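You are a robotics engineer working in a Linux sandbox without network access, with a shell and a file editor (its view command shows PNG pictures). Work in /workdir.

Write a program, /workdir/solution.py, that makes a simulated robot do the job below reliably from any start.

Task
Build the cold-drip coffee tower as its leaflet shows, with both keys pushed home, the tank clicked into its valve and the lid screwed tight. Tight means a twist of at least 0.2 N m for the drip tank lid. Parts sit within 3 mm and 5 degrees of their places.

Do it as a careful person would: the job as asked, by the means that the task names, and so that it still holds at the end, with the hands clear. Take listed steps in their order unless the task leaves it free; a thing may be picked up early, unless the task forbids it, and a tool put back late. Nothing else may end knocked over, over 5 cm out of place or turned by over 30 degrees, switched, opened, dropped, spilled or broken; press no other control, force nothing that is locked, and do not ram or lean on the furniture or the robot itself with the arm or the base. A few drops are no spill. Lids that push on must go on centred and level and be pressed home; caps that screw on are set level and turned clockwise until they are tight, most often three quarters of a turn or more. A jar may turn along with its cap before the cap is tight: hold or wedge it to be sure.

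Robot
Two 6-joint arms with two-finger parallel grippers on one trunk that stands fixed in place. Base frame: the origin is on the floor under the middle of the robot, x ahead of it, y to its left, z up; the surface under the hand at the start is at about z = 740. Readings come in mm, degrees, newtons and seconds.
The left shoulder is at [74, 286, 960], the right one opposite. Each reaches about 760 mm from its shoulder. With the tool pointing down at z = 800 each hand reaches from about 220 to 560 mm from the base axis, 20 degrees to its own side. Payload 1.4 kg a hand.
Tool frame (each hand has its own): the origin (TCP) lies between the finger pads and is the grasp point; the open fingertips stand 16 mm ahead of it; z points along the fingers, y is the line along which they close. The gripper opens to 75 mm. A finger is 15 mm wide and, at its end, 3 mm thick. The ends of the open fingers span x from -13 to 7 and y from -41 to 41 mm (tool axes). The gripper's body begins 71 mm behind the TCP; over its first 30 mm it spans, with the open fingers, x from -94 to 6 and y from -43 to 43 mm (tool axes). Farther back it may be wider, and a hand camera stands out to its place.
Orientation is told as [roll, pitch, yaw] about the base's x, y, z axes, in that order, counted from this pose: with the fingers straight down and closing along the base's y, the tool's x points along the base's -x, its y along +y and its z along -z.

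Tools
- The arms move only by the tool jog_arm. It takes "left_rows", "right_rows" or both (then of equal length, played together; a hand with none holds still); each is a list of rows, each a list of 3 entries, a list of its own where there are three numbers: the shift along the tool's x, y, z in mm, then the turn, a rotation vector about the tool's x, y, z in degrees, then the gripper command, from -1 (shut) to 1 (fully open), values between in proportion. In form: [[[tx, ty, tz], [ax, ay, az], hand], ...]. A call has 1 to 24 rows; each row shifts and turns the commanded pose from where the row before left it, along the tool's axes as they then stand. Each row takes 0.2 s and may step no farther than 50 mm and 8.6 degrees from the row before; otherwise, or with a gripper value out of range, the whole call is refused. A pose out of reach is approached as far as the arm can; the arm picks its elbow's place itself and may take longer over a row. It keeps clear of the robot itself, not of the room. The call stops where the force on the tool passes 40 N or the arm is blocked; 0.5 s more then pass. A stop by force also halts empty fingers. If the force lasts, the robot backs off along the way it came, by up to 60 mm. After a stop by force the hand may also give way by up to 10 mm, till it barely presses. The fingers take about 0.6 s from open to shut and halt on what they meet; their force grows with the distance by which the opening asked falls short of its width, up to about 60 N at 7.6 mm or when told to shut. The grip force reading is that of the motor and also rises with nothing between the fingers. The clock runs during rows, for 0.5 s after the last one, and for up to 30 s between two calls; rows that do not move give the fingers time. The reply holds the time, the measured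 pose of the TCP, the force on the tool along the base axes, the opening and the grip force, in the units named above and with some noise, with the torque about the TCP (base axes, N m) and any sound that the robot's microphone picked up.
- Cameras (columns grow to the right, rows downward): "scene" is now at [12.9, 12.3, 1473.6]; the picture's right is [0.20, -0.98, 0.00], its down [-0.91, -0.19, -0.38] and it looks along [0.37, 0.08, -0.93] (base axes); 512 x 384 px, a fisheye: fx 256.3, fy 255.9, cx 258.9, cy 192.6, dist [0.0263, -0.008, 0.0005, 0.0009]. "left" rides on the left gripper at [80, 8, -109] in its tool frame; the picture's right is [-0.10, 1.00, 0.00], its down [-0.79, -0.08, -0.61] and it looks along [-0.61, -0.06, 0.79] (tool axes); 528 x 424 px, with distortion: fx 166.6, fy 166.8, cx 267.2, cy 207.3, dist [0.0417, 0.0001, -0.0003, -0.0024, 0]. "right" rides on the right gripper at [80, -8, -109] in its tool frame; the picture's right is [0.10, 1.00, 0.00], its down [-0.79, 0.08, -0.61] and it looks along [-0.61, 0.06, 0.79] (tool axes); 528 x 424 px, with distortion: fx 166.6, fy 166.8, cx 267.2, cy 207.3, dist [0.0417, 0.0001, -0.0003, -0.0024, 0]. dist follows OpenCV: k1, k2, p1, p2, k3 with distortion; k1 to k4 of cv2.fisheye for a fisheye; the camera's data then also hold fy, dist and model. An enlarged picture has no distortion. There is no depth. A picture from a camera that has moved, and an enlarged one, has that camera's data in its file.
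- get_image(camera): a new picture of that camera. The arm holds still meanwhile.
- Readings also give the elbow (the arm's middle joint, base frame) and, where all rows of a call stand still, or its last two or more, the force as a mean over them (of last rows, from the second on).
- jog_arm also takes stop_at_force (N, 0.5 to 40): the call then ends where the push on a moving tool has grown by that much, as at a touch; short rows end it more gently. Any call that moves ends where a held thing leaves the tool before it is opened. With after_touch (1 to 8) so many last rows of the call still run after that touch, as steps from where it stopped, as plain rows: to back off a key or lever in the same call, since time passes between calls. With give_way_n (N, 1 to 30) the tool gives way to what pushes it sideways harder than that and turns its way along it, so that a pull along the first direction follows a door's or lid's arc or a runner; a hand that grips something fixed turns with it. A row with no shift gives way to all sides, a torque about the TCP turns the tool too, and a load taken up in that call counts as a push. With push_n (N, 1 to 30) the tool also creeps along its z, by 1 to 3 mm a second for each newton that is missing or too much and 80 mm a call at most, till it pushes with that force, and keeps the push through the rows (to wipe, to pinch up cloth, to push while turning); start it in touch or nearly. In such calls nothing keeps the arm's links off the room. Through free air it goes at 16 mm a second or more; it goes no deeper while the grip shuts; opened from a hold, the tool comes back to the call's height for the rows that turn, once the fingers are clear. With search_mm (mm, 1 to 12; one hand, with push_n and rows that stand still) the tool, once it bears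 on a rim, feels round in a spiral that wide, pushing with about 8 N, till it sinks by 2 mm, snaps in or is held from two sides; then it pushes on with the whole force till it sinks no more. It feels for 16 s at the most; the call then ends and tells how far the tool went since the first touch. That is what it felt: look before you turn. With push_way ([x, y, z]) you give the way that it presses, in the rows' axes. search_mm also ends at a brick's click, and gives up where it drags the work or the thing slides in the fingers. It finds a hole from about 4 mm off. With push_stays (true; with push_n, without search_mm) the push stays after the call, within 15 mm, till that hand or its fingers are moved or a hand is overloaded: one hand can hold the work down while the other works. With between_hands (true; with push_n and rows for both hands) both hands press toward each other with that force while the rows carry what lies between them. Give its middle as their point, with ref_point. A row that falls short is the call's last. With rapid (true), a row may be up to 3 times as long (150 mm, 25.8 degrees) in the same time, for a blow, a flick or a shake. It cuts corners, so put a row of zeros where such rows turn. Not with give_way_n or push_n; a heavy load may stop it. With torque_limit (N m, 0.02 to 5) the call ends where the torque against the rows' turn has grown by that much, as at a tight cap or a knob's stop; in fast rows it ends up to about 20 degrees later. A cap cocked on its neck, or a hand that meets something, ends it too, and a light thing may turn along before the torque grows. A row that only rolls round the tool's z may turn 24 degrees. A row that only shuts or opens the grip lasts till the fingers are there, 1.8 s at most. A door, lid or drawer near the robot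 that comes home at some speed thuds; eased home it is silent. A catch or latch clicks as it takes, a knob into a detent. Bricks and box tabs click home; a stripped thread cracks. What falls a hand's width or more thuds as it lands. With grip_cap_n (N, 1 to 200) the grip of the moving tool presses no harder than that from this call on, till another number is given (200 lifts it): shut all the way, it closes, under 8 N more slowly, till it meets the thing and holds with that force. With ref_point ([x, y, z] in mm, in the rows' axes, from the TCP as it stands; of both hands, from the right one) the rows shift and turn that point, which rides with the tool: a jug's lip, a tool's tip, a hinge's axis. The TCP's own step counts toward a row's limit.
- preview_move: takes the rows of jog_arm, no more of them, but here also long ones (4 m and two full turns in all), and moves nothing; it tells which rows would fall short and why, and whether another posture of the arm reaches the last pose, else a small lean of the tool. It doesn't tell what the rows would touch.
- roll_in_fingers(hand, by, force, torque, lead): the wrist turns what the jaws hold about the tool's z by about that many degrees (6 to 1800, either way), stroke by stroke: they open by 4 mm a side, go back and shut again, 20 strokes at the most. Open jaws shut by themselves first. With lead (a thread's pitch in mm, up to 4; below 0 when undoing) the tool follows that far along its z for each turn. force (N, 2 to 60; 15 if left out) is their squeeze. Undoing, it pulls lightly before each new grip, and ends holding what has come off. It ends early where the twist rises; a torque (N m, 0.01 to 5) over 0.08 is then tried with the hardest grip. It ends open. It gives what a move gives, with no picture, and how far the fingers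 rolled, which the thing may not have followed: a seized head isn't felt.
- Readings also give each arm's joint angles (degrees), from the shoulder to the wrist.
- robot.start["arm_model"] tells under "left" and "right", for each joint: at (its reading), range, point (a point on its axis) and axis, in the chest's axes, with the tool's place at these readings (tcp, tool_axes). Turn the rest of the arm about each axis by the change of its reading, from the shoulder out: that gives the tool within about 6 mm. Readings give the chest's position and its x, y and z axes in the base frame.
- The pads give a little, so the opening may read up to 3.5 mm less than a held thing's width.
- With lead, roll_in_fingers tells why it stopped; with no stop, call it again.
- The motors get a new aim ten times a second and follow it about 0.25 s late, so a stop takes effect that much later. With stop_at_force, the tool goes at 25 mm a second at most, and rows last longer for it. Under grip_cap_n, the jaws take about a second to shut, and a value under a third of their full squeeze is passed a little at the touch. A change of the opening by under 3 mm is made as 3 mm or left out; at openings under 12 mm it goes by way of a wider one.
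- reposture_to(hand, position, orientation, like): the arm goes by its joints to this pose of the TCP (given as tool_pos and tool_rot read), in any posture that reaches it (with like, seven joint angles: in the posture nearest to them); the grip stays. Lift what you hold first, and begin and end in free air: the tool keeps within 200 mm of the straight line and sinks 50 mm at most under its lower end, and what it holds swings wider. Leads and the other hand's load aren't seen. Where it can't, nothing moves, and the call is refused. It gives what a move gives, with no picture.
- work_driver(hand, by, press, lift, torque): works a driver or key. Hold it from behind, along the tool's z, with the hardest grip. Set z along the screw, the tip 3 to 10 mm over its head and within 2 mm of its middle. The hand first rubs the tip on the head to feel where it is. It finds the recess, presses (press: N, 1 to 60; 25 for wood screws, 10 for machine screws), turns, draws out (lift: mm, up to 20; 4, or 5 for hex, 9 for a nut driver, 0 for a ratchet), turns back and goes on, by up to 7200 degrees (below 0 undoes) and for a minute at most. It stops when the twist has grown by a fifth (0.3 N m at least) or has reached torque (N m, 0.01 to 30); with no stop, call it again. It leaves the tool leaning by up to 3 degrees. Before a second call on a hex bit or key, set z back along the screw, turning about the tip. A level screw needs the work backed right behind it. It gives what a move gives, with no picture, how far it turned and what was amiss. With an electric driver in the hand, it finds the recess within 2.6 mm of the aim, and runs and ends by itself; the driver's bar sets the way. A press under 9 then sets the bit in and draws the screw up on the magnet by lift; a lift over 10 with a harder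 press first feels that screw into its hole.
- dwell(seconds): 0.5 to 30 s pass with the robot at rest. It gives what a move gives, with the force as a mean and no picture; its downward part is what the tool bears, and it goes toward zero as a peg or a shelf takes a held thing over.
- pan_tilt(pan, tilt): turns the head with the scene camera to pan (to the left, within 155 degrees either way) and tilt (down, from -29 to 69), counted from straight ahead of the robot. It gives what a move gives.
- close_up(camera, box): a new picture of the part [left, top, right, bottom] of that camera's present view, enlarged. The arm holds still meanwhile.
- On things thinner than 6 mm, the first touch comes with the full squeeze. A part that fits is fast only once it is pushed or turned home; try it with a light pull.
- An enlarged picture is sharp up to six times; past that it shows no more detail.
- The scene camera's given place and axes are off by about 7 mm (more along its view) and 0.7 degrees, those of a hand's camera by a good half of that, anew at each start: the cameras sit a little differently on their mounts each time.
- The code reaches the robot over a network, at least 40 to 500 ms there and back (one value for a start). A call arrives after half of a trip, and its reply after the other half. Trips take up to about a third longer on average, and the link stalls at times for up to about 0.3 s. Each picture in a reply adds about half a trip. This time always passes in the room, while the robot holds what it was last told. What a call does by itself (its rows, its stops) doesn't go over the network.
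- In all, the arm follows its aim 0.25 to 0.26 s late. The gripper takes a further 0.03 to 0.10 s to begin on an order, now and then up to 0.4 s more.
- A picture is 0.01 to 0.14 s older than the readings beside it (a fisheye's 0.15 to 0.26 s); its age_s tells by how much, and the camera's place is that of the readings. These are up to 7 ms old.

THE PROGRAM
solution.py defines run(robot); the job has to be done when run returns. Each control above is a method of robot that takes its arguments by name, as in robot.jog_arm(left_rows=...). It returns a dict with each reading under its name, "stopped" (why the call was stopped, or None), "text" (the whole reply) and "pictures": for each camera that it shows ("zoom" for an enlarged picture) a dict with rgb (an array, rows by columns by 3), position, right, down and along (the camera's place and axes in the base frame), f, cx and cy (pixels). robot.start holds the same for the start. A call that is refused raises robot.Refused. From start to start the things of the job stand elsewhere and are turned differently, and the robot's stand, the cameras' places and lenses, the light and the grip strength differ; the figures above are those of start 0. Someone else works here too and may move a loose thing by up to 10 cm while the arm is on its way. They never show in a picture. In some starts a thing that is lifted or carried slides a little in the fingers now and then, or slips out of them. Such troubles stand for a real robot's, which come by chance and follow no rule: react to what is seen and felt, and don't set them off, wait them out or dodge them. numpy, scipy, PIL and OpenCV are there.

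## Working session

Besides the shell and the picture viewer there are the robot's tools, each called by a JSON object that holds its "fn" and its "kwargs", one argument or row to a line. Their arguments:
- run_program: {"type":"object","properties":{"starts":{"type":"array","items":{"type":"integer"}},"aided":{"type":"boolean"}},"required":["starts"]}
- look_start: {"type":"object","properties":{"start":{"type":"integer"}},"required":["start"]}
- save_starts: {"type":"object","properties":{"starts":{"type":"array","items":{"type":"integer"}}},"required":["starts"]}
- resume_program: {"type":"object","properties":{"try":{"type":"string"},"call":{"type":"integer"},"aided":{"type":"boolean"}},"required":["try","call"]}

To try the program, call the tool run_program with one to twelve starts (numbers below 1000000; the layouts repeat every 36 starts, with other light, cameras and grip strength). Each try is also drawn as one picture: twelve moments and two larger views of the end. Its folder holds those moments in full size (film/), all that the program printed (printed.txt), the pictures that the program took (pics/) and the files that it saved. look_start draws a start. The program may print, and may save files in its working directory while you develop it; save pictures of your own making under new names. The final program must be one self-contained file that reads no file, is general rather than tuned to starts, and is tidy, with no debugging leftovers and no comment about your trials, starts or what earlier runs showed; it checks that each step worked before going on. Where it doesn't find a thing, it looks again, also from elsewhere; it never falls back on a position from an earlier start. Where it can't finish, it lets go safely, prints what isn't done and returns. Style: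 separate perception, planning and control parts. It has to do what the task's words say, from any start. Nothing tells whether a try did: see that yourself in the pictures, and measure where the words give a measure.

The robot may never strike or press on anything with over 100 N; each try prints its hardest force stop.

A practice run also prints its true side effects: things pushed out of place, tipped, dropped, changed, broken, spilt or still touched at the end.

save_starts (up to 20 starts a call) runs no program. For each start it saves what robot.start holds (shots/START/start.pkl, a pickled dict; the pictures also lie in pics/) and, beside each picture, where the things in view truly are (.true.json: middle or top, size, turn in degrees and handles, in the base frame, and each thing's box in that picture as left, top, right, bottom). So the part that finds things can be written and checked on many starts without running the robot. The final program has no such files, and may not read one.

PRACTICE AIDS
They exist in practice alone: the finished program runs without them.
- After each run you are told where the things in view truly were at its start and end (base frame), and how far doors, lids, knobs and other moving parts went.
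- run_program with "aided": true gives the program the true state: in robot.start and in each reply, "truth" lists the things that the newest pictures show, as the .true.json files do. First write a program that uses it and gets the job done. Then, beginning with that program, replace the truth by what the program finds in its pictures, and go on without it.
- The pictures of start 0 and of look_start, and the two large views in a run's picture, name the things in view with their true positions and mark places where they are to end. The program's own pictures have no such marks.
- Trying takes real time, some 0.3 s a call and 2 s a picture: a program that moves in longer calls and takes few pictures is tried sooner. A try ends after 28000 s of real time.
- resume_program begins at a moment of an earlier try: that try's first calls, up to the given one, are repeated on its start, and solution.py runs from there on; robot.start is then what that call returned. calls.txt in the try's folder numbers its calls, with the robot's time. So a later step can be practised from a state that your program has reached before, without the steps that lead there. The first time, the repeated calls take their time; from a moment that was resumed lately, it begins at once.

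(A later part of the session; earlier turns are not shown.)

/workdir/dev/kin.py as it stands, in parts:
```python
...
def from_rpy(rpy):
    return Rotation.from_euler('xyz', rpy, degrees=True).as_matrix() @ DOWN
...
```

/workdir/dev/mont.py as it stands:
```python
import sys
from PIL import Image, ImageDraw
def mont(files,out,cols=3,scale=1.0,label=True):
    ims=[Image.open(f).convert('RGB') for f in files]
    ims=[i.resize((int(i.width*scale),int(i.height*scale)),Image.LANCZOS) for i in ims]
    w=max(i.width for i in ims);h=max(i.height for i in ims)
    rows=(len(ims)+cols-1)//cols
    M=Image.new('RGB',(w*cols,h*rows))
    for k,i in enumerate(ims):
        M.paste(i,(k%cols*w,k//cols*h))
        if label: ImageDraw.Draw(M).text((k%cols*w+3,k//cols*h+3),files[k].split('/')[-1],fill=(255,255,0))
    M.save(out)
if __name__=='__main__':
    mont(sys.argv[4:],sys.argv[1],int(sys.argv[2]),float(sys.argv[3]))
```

View /tmp/m.png

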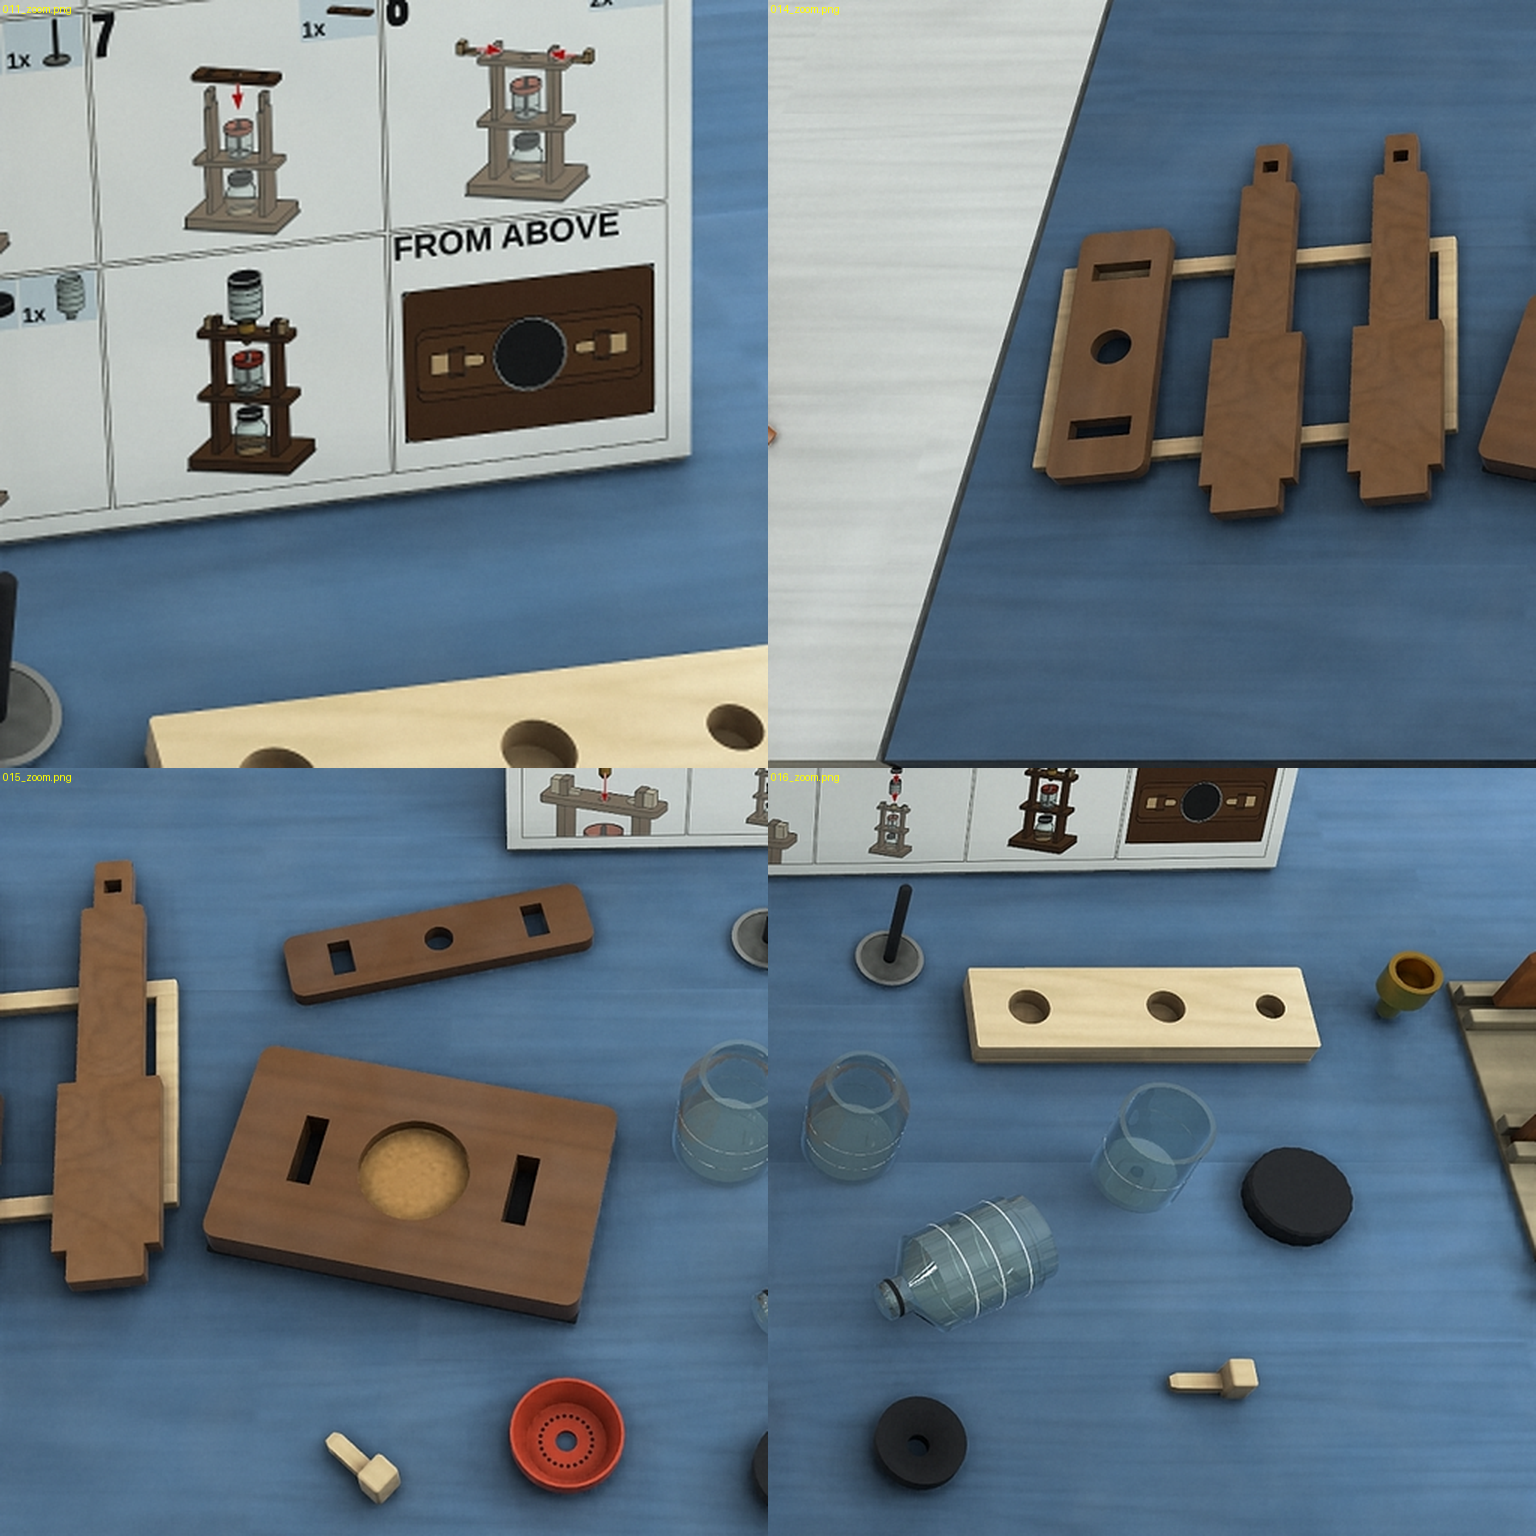

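```bash
cd /workdir; python3 dev/mont.py /tmp/m.png 4 0.95 $(for i in 1 2 3 4 5 6 7 8 9 10 11 12 13 14 15 16; do echo shots/$i/pics/000_scene.png; done); ls shots/1/pics
```

```text
000_left.json
000_left.png
000_left.true.json
000_right.json
000_right.png
000_right.true.json
000_scene.json
000_scene.png
000_scene.true.json
```

View /tmp/m.png

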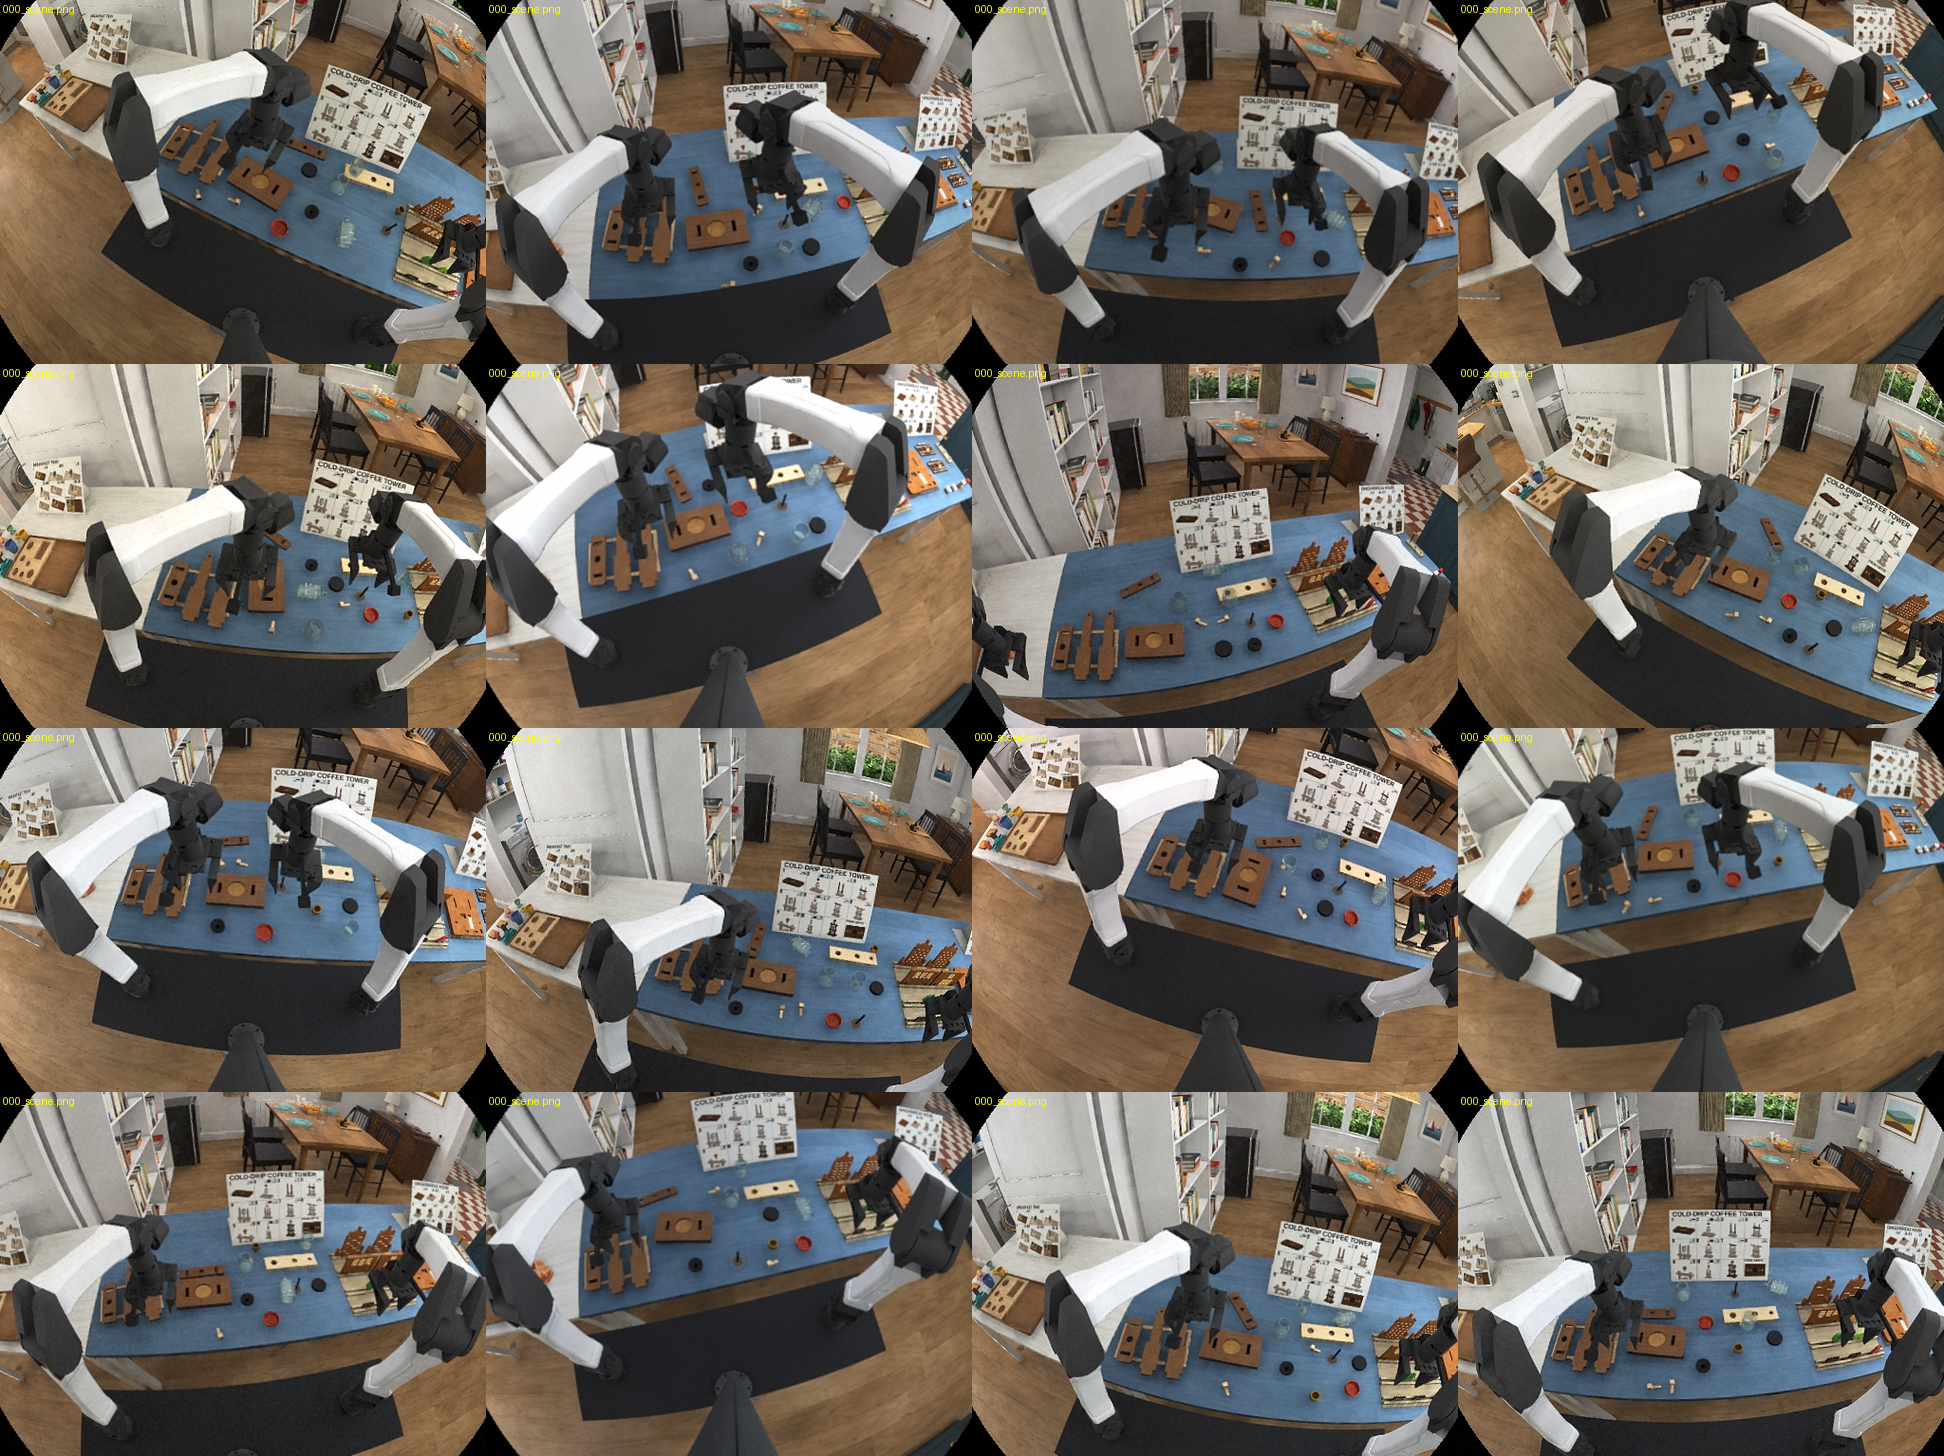

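```bash
cd /workdir; cat > dev/ex1.py <<'EOF'
import time, pickle
np.set_printoptions(precision=2,suppress=True,linewidth=200)
def pose(r,h): return np.array(r[h+'_tool_pos']),from_rpy(r[h+'_tool_rot'])
def st(r,h,tag=''):
    print(tag,r['t'],r['stopped'],r[h+'_tool_pos'],r[h+'_tool_rot'],r[h+'_wrist_force'],r[h+'_opening'],r[h+'_joint angles'],round(time.time()-T0,1))
def run(robot):
    global T0
    T0=time.time()
    r=robot.reposture_to(hand='right',position=[170,-560,980],orientation=[0,0,-60])
    r=robot.reposture_to(hand='left',position=[480,250,900],orientation=[0,0,0]); st(r,'left','rep')
    Z=[0,0,0]
    for i in range(3):
        r=robot.jog_arm(left_rows=[[Z,Z,1]]); st(r,'left','zero')
    for i in range(8):
        r=robot.jog_arm(left_rows=[[[0,0.5,0],Z,1]]); st(r,'left','y+.5')
    for i in range(8):
        r=robot.jog_arm(left_rows=[[[0,-0.5,0],Z,1]]); st(r,'left','y-.5')
    for i in range(6):
        r=robot.jog_arm(left_rows=[[[1,0,0],Z,1]]); st(r,'left','x-1')
    for i in range(6):
        r=robot.jog_arm(left_rows=[[[-1,0,0],Z,1]]); st(r,'left','x+1')
    for i in range(6):
        r=robot.jog_arm(left_rows=[[[0,0,1],Z,1]]); st(r,'left','z-1')
    for i in range(6):
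        r=robot.jog_arm(left_rows=[[[0,0,-1],Z,1]]); st(r,'left','z+1')
    r=robot.jog_arm(left_rows=[[[0,20,0],Z,1]]*5); st(r,'left','y+100')
    r=robot.jog_arm(left_rows=[[[0,-20,0],Z,1]]*5); st(r,'left','y-100')
    r=robot.jog_arm(left_rows=[[[20,0,0],Z,1]]*5); st(r,'left','x-100')
    r=robot.jog_arm(left_rows=[[[-20,0,0],Z,1]]*5); st(r,'left','x+100')
    r=robot.jog_arm(left_rows=[[[0,0,20],Z,1]]*5); st(r,'left','z-100')
    r=robot.jog_arm(left_rows=[[[0,0,-20],Z,1]]*5); st(r,'left','z+100')
    r=robot.dwell(seconds=2); st(r,'left','dwell')
    for g in (0.5,0,-0.5,-0.8,-1):
        r=robot.jog_arm(left_rows=[[Z,Z,g]]); st(r,'left','grip'); print(r['left_grasp_force'])
        r=robot.close_up(camera='left',box=[167,130,367,330]); print(r['text'],round(time.time()-T0,1), list(r.keys()))
    r=robot.get_image(camera='left'); print(r['text'],round(time.time()-T0,1))
    print(robot.preview_move(left_rows=[[[-300,0,0],Z,1]])['text'])
EOF
cat dev/kin.py dev/ex1.py > solution.py
```

```text
(no output)
```

{"fn": "run_program", "kwargs": {
  "starts": [0]
}}

```text
start 0: the program ran to its end; ended at 60 s after 64 calls; force stops 0; side effects: none; picture: runs/005_start0/film.png
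truly, at the start (base frame, mm): coffee tower base middle [423.0, 50.0, 752.0], turned -102.0 degrees; stepped upright middle [498.0, 222.0, 754.0], turned -84.0 degrees; tusk key middle [268.0, 73.0, 751.0], turned -132.0 degrees; stepped upright middle [489.0, 309.0, 754.0], turned -84.0 degrees; tusk key middle [299.0, -306.0, 751.0], turned -90.0 degrees; wide shelf middle [465.0, 399.0, 753.0], turned 6.0 degrees; narrow shelf middle [585.0, 41.0, 745.0], turned 103.0 degrees; coffee carafe middle [452.0, -119.0, 776.0], turned -176.0 degrees; carafe funnel middle [262.0, -143.0, 749.0], turned -26.0 degrees; grounds chamber middle [421.0, -281.0, 780.0], turned 135.0 degrees; mesh filter middle [589.0, -154.0, 777.0], turned -10.0 degrees; drip spreader middle [280.0, -29.0, 748.0], turned 138.0 degrees; drip valve middle [548.0, -466.0, 762.0], turned 79.0 degrees; drip tank middle [357.0, -170.0, 769.0], turned 179.0 degrees; drip tank lid middle [414.0, -379.0, 747.0], turned -89.0 degrees; draining block middle [540.0, -305.0, 749.0], turned -90.0 degrees
truly, at the end (base frame, mm): coffee tower base middle [423.0, 50.0, 752.0], turned -102.0 degrees; stepped upright middle [498.0, 222.0, 754.0], turned -84.0 degrees; tusk key middle [268.0, 73.0, 751.0], turned -132.0 degrees; stepped upright middle [489.0, 309.0, 754.0], turned -84.0 degrees; tusk key middle [299.0, -306.0, 751.0], turned -90.0 degrees; wide shelf middle [465.0, 399.0, 753.0], turned 6.0 degrees; narrow shelf middle [585.0, 41.0, 745.0], turned 103.0 degrees; coffee carafe middle [452.0, -119.0, 776.0], turned -176.0 degrees; carafe funnel middle [262.0, -143.0, 749.0], turned -26.0 degrees; grounds chamber middle [421.0, -281.0, 780.0], turned 135.0 degrees; mesh filter middle [589.0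, -154.0, 777.0], turned -10.0 degrees; drip spreader middle [280.0, -29.0, 748.0], turned 138.0 degrees; drip valve middle [548.0, -466.0, 762.0], turned 79.0 degrees; drip tank middle [357.0, -170.0, 769.0], turned 179.0 degrees; drip tank lid middle [414.0, -379.0, 747.0], turned -89.0 degrees; batten rest middle [472.0, 313.0, 744.0], turned -84.0 degrees
[6.2, 47.3, 0.0, 56.1, 76.3, 90.3, 6.1] 26.4
z+1 40.5 None [480.2, 251.3, 900.3] [0.3, -0.2, 0.0] [4.2, 0.0, 1.7] 74.9 [6.1, 47.2, 0.0, 56.1, 76.4, 90.3, 6.1] 26.9
y+100 42.2 None [480.3, 351.4, 900.9] [0.6, -0.4, -0.1] [-6.4, -0.8, -1.1] 74.9 [-6.1, 47.0, 0.0, 56.4, 76.1, 90.5, -6.2] 28.0
y-100 43.9 None [480.7, 252.0, 901.6] [0.3, -0.4, -0.1] [-7.6, 1.2, -1.3] 74.9 [6.0, 47.1, 0.0, 56.1, 76.5, 90.3, 5.9] 29.3
x-100 45.5 None [380.1, 250.3, 899.4] [0.3, 0.4, -0.1] [3.5, -0.8, -0.5] 74.9 [7.9, 23.4, 0.0, 94.7, 62.2, 90.3, 7.8] 30.3
x+100 47.2 None [481.1, 249.2, 900.4] [0.2, -0.5, 0.0] [-8.5, -0.1, -1.9] 74.9 [6.3, 47.2, 0.0, 56.1, 76.2, 90.3, 6.3] 31.3
z-100 48.9 None [480.7, 250.3, 801.9] [0.3, -0.3, 0.0] [1.0, -0.9, 0.4] 74.9 [6.2, 51.7, 0.0, 70.8, 57.2, 90.3, 6.2] 32.2
z+100 50.5 None [480.1, 251.0, 897.9] [0.3, 0.3, 0.0] [-7.0, 0.4, -1.3] 74.9 [6.1, 47.9, 0.0, 55.6, 76.8, 90.3, 6.1] 33.4
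dwell 53.2 None [480.8, 249.8, 899.2] [0.3, 0.1, -0.1] [-1.6, -0.5, -0.5] 74.9 [6.3, 47.8, 0.0, 55.4, 76.9, 90.3, 6.1] 34.8
grip 54.2 None [480.8, 249.3, 899.3] [0.1, 0.1, -0.1] [0.6, -0.4, -0.1] 55.9 [6.3, 47.8, 0.0, 55.4, 76.9, 90.1, 6.2] 35.4
0.0
2.16 times; it has an f, cx and cy of its own 36.5 ['stopped', 'text', '2.16 times; it has an f, cx and cy of its own', 'pictures']
grip 55.5 None [480.7, 249.2, 900.1] [0.2, 0.1, -0.1] [-1.1, 0.4, -1.4] 37.9 [6.3, 47.8, 0.0, 55.2, 77.1, 90.1, 6.2] 37.1
0.1
2.16 times; it has an f, cx and cy of its own 37.7 ['stopped', 'text', '2.16 times; it has an f, cx and cy of its own', 'pictures']
grip 56.8 None [480.6, 249.1, 900.1] [0.2, 0.1, -0.1] [-1.5, 0.3, -0.9] 19.0 [6.3, 47.8, 0.0, 55.2, 77.1, 90.1, 6.2] 38.4
0.1
2.16 times; it has an f, cx and cy of its own 39.0 ['stopped', 'text', '2.16 times; it has an f, cx and cy of its own', 'pictures']
grip 58.1 None [480.6, 249.3, 900.1] [0.2, 0.1, -0.1] [-1.2, 0.6, -0.8] 7.9 [6.3, 47.8, 0.0, 55.2, 77.1, 90.1, 6.2] 39.7
0.0
2.16 times; it has an f, cx and cy of its own 40.4 ['stopped', 'text', '2.16 times; it has an f, cx and cy of its own', 'pictures']
grip 59.6 None [480.6, 249.4, 900.2] [0.2, 0.1, -0.1] [-1.2, 0.4, -0.4] 0.0 [6.3, 47.8, 0.0, 55.2, 77.1, 90.1, 6.2] 41.0
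46.1
2.16 times; it has an f, cx and cy of its own 41.9 ['stopped', 'text', '2.16 times; it has an f, cx and cy of its own', 'pictures']
taken 42.5
left hand would fall short: row 1 (row 1: joint 4 at its end (1 is at the shoulder); short by 270.0 mm and 0.0 degrees; no clear posture reaches the last pose from here)
```

```bash
cd /workdir; cat runs/005*/printed.txt; head -5 runs/005*/calls.txt
```

```text
rep 3.1 None [481.1, 256.4, 896.5] [0.3, -0.2, 0.7] [2.0, -0.3, -0.6] 74.9 [5.4, 47.3, 0.0, 56.9, 75.6, 90.3, 6.1] 2.1
zero 4.0 None [479.8, 254.7, 896.4] [0.4, 0.0, 0.5] [-3.7, 1.2, -1.5] 74.9 [5.6, 47.4, 0.0, 56.9, 75.8, 90.4, 6.2] 2.7
zero 4.9 None [479.8, 254.6, 896.4] [0.4, 0.0, 0.5] [-2.9, 1.3, -1.6] 74.9 [5.7, 47.4, 0.0, 56.9, 75.8, 90.4, 6.2] 3.2
zero 5.7 None [479.9, 254.5, 896.5] [0.4, 0.0, 0.5] [-3.4, 0.7, -1.4] 74.9 [5.7, 47.4, 0.0, 56.9, 75.8, 90.4, 6.2] 3.7
y+.5 6.6 None [479.9, 254.4, 896.6] [0.4, 0.0, 0.5] [-3.7, 0.5, -1.1] 74.9 [5.7, 47.4, 0.0, 56.8, 75.8, 90.3, 6.2] 4.5
y+.5 7.5 None [480.1, 254.5, 896.7] [0.3, -0.1, 0.4] [-2.0, 0.7, -0.5] 74.9 [5.7, 47.4, 0.0, 56.8, 75.8, 90.4, 6.1] 5.1
y+.5 8.3 None [480.1, 254.4, 896.7] [0.3, 0.0, 0.4] [-1.6, 0.6, -0.5] 74.9 [5.7, 47.4, 0.0, 56.8, 75.8, 90.4, 6.1] 5.6
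y+.5 9.2 None [480.2, 254.7, 896.7] [0.3, -0.1, 0.3] [-1.7, 0.6, -1.8] 74.9 [5.7, 47.4, 0.0, 56.8, 75.8, 90.4, 6.0] 6.2
y+.5 10.0 None [480.2, 254.6, 896.8] [0.3, -0.1, 0.3] [-2.3, 0.7, -1.2] 74.9 [5.7, 47.4, 0.0, 56.8, 75.8, 90.3, 6.0] 6.7
y+.5 10.9 None [480.4, 254.6, 897.6] [0.3, -0.1, 0.3] [0.0, 1.3, -0.9] 74.9 [5.7, 47.4, 0.0, 56.6, 76.0, 90.3, 6.0] 7.2
y+.5 11.8 None [480.6, 255.0, 897.7] [0.3, -0.1, 0.2] [-0.7, -0.3, -1.0] 74.9 [5.6, 47.4, 0.0, 56.6, 76.0, 90.3, 5.9] 8.1
y+.5 12.6 None [480.6, 255.4, 897.5] [0.3, -0.1, 0.2] [-1.1, -0.7, -1.0] 74.9 [5.6, 47.4, 0.0, 56.6, 76.0, 90.3, 5.8] 8.6
y-.5 13.5 None [480.1, 254.6, 897.8] [0.3, 0.0, 0.2] [-5.3, 1.1, -2.6] 74.9 [5.7, 47.4, 0.0, 56.5, 76.1, 90.3, 5.9] 9.0
y-.5 14.4 None [480.4, 254.9, 898.0] [0.3, -0.1, 0.2] [-1.3, -0.1, 0.0] 74.9 [5.6, 47.4, 0.0, 56.5, 76.1, 90.3, 5.8] 9.5
y-.5 15.2 None [480.4, 254.1, 898.9] [0.3, -0.1, 0.1] [-1.8, -0.7, -0.9] 74.9 [5.8, 47.4, 0.0, 56.3, 76.3, 90.3, 5.9] 10.1
y-.5 16.1 None [480.5, 254.1, 898.9] [0.3, -0.1, 0.1] [-1.9, 0.6, -0.9] 74.9 [5.8, 47.4, 0.0, 56.3, 76.3, 90.3, 5.9] 10.6
y-.5 17.0 None [480.5, 254.1, 898.9] [0.3, -0.1, 0.1] [-2.1, 0.0, -0.5] 74.9 [5.8, 47.4, 0.0, 56.3, 76.3, 90.3, 5.9] 11.4
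y-.5 17.8 None [480.5, 254.1, 898.9] [0.3, -0.1, 0.1] [-0.8, 1.6, -0.1] 74.9 [5.8, 47.4, 0.0, 56.3, 76.3, 90.3, 5.9] 11.9
y-.5 18.7 None [481.1, 253.8, 899.5] [0.3, -0.3, 0.1] [6.3, -0.5, 0.6] 74.9 [5.8, 47.3, 0.0, 56.2, 76.2, 90.3, 5.9] 12.5
y-.5 19.7 None [481.2, 252.4, 900.6] [0.3, -0.4, 0.0] [6.1, 0.1, 1.6] 74.9 [6.0, 47.3, 0.0, 56.0, 76.4, 90.3, 5.9] 13.1
x-1 20.6 None [480.8, 252.5, 900.3] [0.3, -0.2, 0.0] [0.8, 0.7, -0.5] 74.9 [6.0, 47.4, 0.0, 56.0, 76.5, 90.3, 5.9] 13.6
x-1 21.5 None [478.1, 252.6, 896.8] [0.4, 0.4, -0.1] [2.5, -0.3, 1.2] 74.9 [6.0, 47.4, 0.0, 56.9, 76.2, 90.3, 5.9] 14.1
x-1 22.3 None [477.2, 253.7, 896.6] [0.4, 0.4, 0.1] [7.4, -0.8, 0.8] 74.9 [5.8, 47.1, 0.0, 57.4, 76.0, 90.3, 5.9] 15.0
x-1 23.2 None [475.6, 252.1, 897.2] [0.4, 0.6, -0.1] [2.5, -0.1, 0.7] 74.9 [6.1, 46.8, 0.0, 57.8, 76.0, 90.3, 6.0] 15.5
x-1 24.1 None [474.9, 251.3, 897.5] [0.4, 0.5, -0.1] [2.2, -0.4, 0.5] 74.9 [6.2, 46.4, 0.0, 58.4, 75.7, 90.3, 6.1] 16.0
x-1 24.9 None [474.7, 251.5, 897.7] [0.4, 0.5, 0.0] [2.7, 0.3, 1.2] 74.9 [6.1, 46.4, 0.0, 58.4, 75.7, 90.3, 6.1] 16.5
x+1 25.8 None [474.7, 251.5, 897.7] [0.4, 0.5, 0.0] [3.0, 1.0, -0.2] 74.9 [6.1, 46.4, 0.0, 58.4, 75.7, 90.3, 6.1] 17.1
x+1 26.6 None [474.6, 251.7, 897.6] [0.4, 0.5, 0.0] [-0.6, -0.2, -0.2] 74.9 [6.1, 46.4, 0.0, 58.5, 75.7, 90.3, 6.1] 17.6
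x+1 27.5 None [476.3, 252.9, 899.5] [0.3, 0.1, 0.1] [-7.9, 0.8, -1.3] 74.9 [6.0, 46.4, 0.0, 57.9, 75.8, 90.3, 6.1] 18.4
x+1 28.4 None [477.8, 251.4, 901.4] [0.3, -0.2, 0.0] [-5.3, 0.2, -1.5] 74.9 [6.1, 46.4, 0.0, 57.4, 76.0, 90.3, 6.1] 18.9
x+1 29.2 None [479.7, 251.2, 900.3] [0.3, -0.4, 0.0] [-2.7, 0.6, -0.5] 74.9 [6.1, 46.8, 0.0, 56.8, 76.0, 90.3, 6.1] 19.4
x+1 30.1 None [480.7, 251.7, 900.7] [0.3, -0.4, 0.0] [-2.4, 1.1, -0.4] 74.9 [6.1, 47.1, 0.0, 56.3, 76.2, 90.3, 6.1] 19.9
z-1 30.9 None [480.7, 251.7, 900.7] [0.3, -0.4, 0.0] [-2.0, 0.6, -0.2] 74.9 [6.1, 47.1, 0.0, 56.3, 76.2, 90.3, 6.1] 20.4
z-1 31.8 None [481.1, 251.0, 900.5] [0.3, -0.5, -0.1] [3.9, -0.2, 0.7] 74.9 [6.1, 47.1, 0.0, 56.3, 76.1, 90.3, 6.1] 20.9
z-1 32.7 None [480.7, 251.5, 900.3] [0.3, -0.4, 0.0] [0.3, -0.6, 1.0] 74.9 [6.1, 47.1, 0.0, 56.3, 76.2, 90.3, 6.1] 21.7
z-1 33.5 None [481.0, 251.0, 899.8] [0.3, -0.4, 0.0] [1.0, -0.9, 0.4] 74.9 [6.1, 47.2, 0.0, 56.4, 76.1, 90.3, 6.1] 22.2
z-1 34.4 None [480.7, 251.3, 898.2] [0.3, -0.4, 0.0] [-0.3, 0.6, 0.6] 74.9 [6.1, 47.2, 0.0, 56.7, 75.8, 90.3, 6.1] 22.7
z-1 35.3 None [480.9, 251.1, 897.2] [0.3, -0.4, 0.0] [2.0, 0.0, 1.1] 74.9 [6.1, 47.2, 0.0, 56.9, 75.5, 90.3, 6.1] 23.3
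z+1 36.1 None [480.2, 251.0, 896.8] [0.3, -0.2, -0.1] [-4.8, 0.3, -0.8] 74.9 [6.2, 47.2, 0.0, 56.9, 75.7, 90.3, 6.1] 23.8
z+1 37.0 None [480.2, 251.1, 896.9] [0.3, -0.2, -0.1] [-6.6, 0.9, -1.2] 74.9 [6.1, 47.2, 0.0, 56.9, 75.7, 90.3, 6.1] 24.3
z+1 38.0 None [479.9, 250.7, 897.1] [0.3, -0.1, -0.1] [-7.3, 0.6, -1.4] 74.9 [6.2, 47.3, 0.0, 56.9, 75.8, 90.3, 6.1] 25.3
z+1 38.8 None [481.4, 251.5, 899.1] [0.3, -0.4, 0.0] [1.5, 0.9, 0.1] 74.9 [6.1, 47.3, 0.0, 56.3, 76.0, 90.3, 6.1] 25.8
z+1 39.7 None [480.6, 250.6, 899.5] [0.3, -0.3, -0.1] [-5.1, 1.8, -2.6] 74.9 [6.2, 47.3, 0.0, 56.1, 76.3, 90.3, 6.1] 26.4
z+1 40.5 None [480.2, 251.3, 900.3] [0.3, -0.2, 0.0] [4.2, 0.0, 1.7] 74.9 [6.1, 47.2, 0.0, 56.1, 76.4, 90.3, 6.1] 26.9
y+100 42.2 None [480.3, 351.4, 900.9] [0.6, -0.4, -0.1] [-6.4, -0.8, -1.1] 74.9 [-6.1, 47.0, 0.0, 56.4, 76.1, 90.5, -6.2] 28.0
y-100 43.9 None [480.7, 252.0, 901.6] [0.3, -0.4, -0.1] [-7.6, 1.2, -1.3] 74.9 [6.0, 47.1, 0.0, 56.1, 76.5, 90.3, 5.9] 29.3
x-100 45.5 None [380.1, 250.3, 899.4] [0.3, 0.4, -0.1] [3.5, -0.8, -0.5] 74.9 [7.9, 23.4, 0.0, 94.7, 62.2, 90.3, 7.8] 30.3
x+100 47.2 None [481.1, 249.2, 900.4] [0.2, -0.5, 0.0] [-8.5, -0.1, -1.9] 74.9 [6.3, 47.2, 0.0, 56.1, 76.2, 90.3, 6.3] 31.3
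z-100 48.9 None [480.7, 250.3, 801.9] [0.3, -0.3, 0.0] [1.0, -0.9, 0.4] 74.9 [6.2, 51.7, 0.0, 70.8, 57.2, 90.3, 6.2] 32.2
z+100 50.5 None [480.1, 251.0, 897.9] [0.3, 0.3, 0.0] [-7.0, 0.4, -1.3] 74.9 [6.1, 47.9, 0.0, 55.6, 76.8, 90.3, 6.1] 33.4
dwell 53.2 None [480.8, 249.8, 899.2] [0.3, 0.1, -0.1] [-1.6, -0.5, -0.5] 74.9 [6.3, 47.8, 0.0, 55.4, 76.9, 90.3, 6.1] 34.8
grip 54.2 None [480.8, 249.3, 899.3] [0.1, 0.1, -0.1] [0.6, -0.4, -0.1] 55.9 [6.3, 47.8, 0.0, 55.4, 76.9, 90.1, 6.2] 35.4
0.0
2.16 times; it has an f, cx and cy of its own 36.5 ['stopped', 'text', '2.16 times; it has an f, cx and cy of its own', 'pictures']
grip 55.5 None [480.7, 249.2, 900.1] [0.2, 0.1, -0.1] [-1.1, 0.4, -1.4] 37.9 [6.3, 47.8, 0.0, 55.2, 77.1, 90.1, 6.2] 37.1
0.1
2.16 times; it has an f, cx and cy of its own 37.7 ['stopped', 'text', '2.16 times; it has an f, cx and cy of its own', 'pictures']
grip 56.8 None [480.6, 249.1, 900.1] [0.2, 0.1, -0.1] [-1.5, 0.3, -0.9] 19.0 [6.3, 47.8, 0.0, 55.2, 77.1, 90.1, 6.2] 38.4
0.1
2.16 times; it has an f, cx and cy of its own 39.0 ['stopped', 'text', '2.16 times; it has an f, cx and cy of its own', 'pictures']
grip 58.1 None [480.6, 249.3, 900.1] [0.2, 0.1, -0.1] [-1.2, 0.6, -0.8] 7.9 [6.3, 47.8, 0.0, 55.2, 77.1, 90.1, 6.2] 39.7
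0.0
2.16 times; it has an f, cx and cy of its own 40.4 ['stopped', 'text', '2.16 times; it has an f, cx and cy of its own', 'pictures']
grip 59.6 None [480.6, 249.4, 900.2] [0.2, 0.1, -0.1] [-1.2, 0.4, -0.4] 0.0 [6.3, 47.8, 0.0, 55.2, 77.1, 90.1, 6.2] 41.0
46.1
2.16 times; it has an f, cx and cy of its own 41.9 ['stopped', 'text', '2.16 times; it has an f, cx and cy of its own', 'pictures']
taken 42.5
left hand would fall short: row 1 (row 1: joint 4 at its end (1 is at the shoulder); short by 270.0 mm and 0.0 degrees; no clear posture reaches the last pose from here)
1 1.8 s reposture_to
2 3.1 s reposture_to
3 4.0 s jog_arm
4 4.9 s jog_arm
5 5.7 s jog_arm
```

```bash
cd /workdir; ls runs/005*/pics/*.png | tr '\n' ' '; python3 dev/mont.py /tmp/m.png 3 1.0 runs/005*/pics/*zoom.png runs/005*/pics/06*left.png
```

```text
runs/005_start0/pics/000_left.png runs/005_start0/pics/000_right.png runs/005_start0/pics/000_scene.png runs/005_start0/pics/064_zoom.png runs/005_start0/pics/066_zoom.png runs/005_start0/pics/068_zoom.png runs/005_start0/pics/070_zoom.png runs/005_start0/pics/073_zoom.png runs/005_start0/pics/074_left.png Traceback (most recent call last):
  File "/workdir/dev/mont.py", line 14, in <module>
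    mont(sys.argv[4:],sys.argv[1],int(sys.argv[2]),float(sys.argv[3]))
    ~~~~^^^^^^^^^^^^^^^^^^^^^^^^^^^^^^^^^^^^^^^^^^^^^^^^^^^^^^^^^^^^^^
  File "/workdir/dev/mont.py", line 4, in mont
    ims=[Image.open(f).convert('RGB') for f in files]
         ~~~~~~~~~~^^^
    fp = builtins.open(filename, "rb")
FileNotFoundError: [Errno 2] No such file or directory: 'runs/005*/pics/06*left.png'
```

View /tmp/m.png

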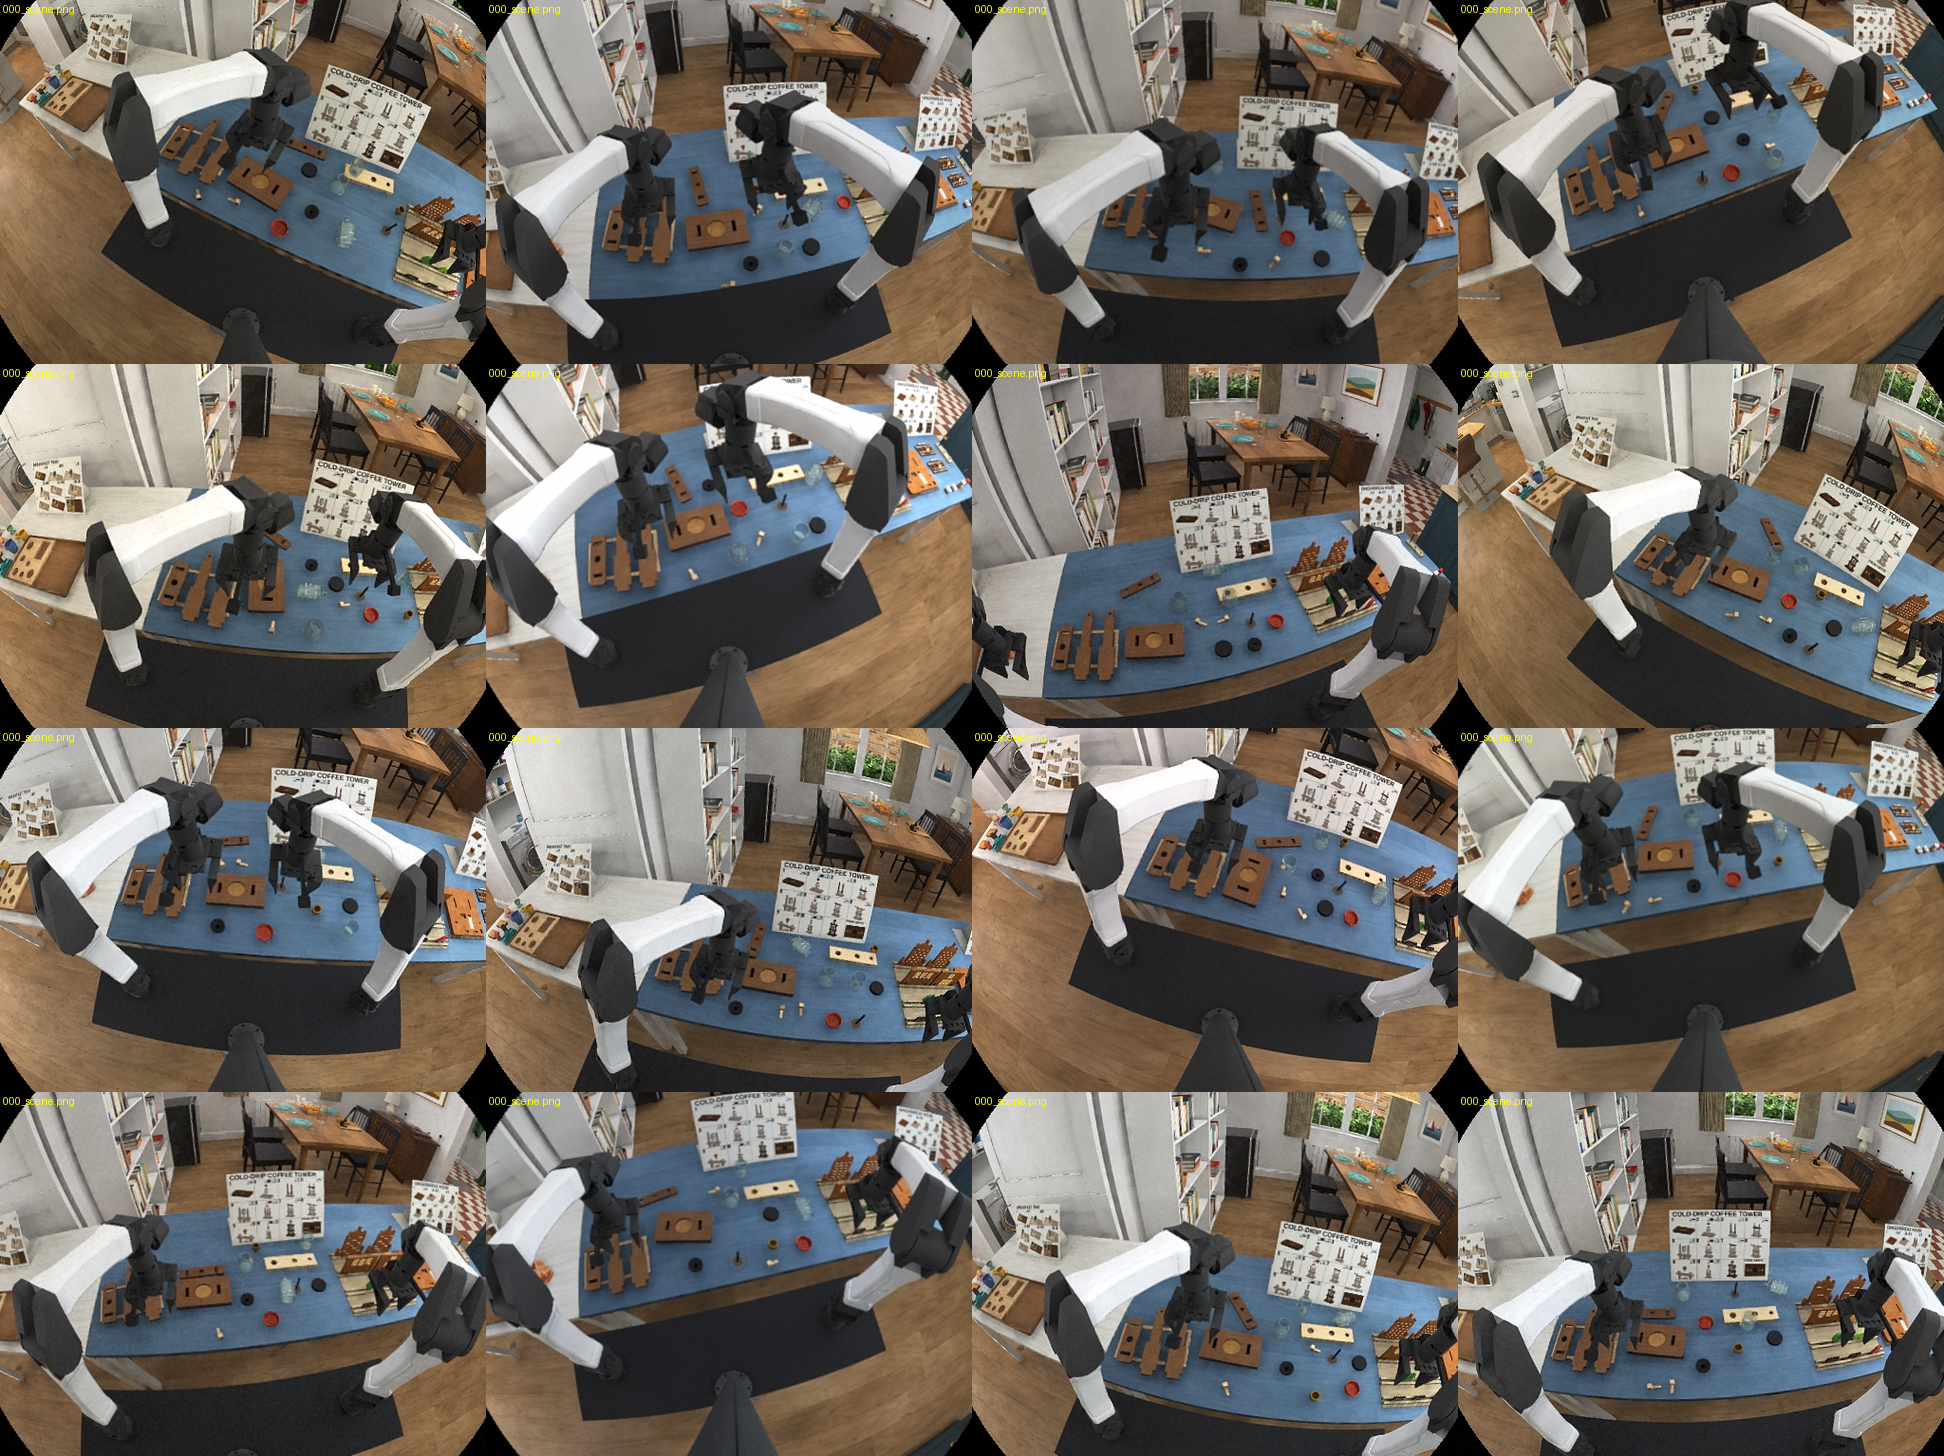

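```bash
cd /workdir; python3 dev/mont.py /tmp/m.png 3 0.9 runs/005*/pics/*zoom.png runs/005*/pics/074_left.png
```

```text
(no output)
```

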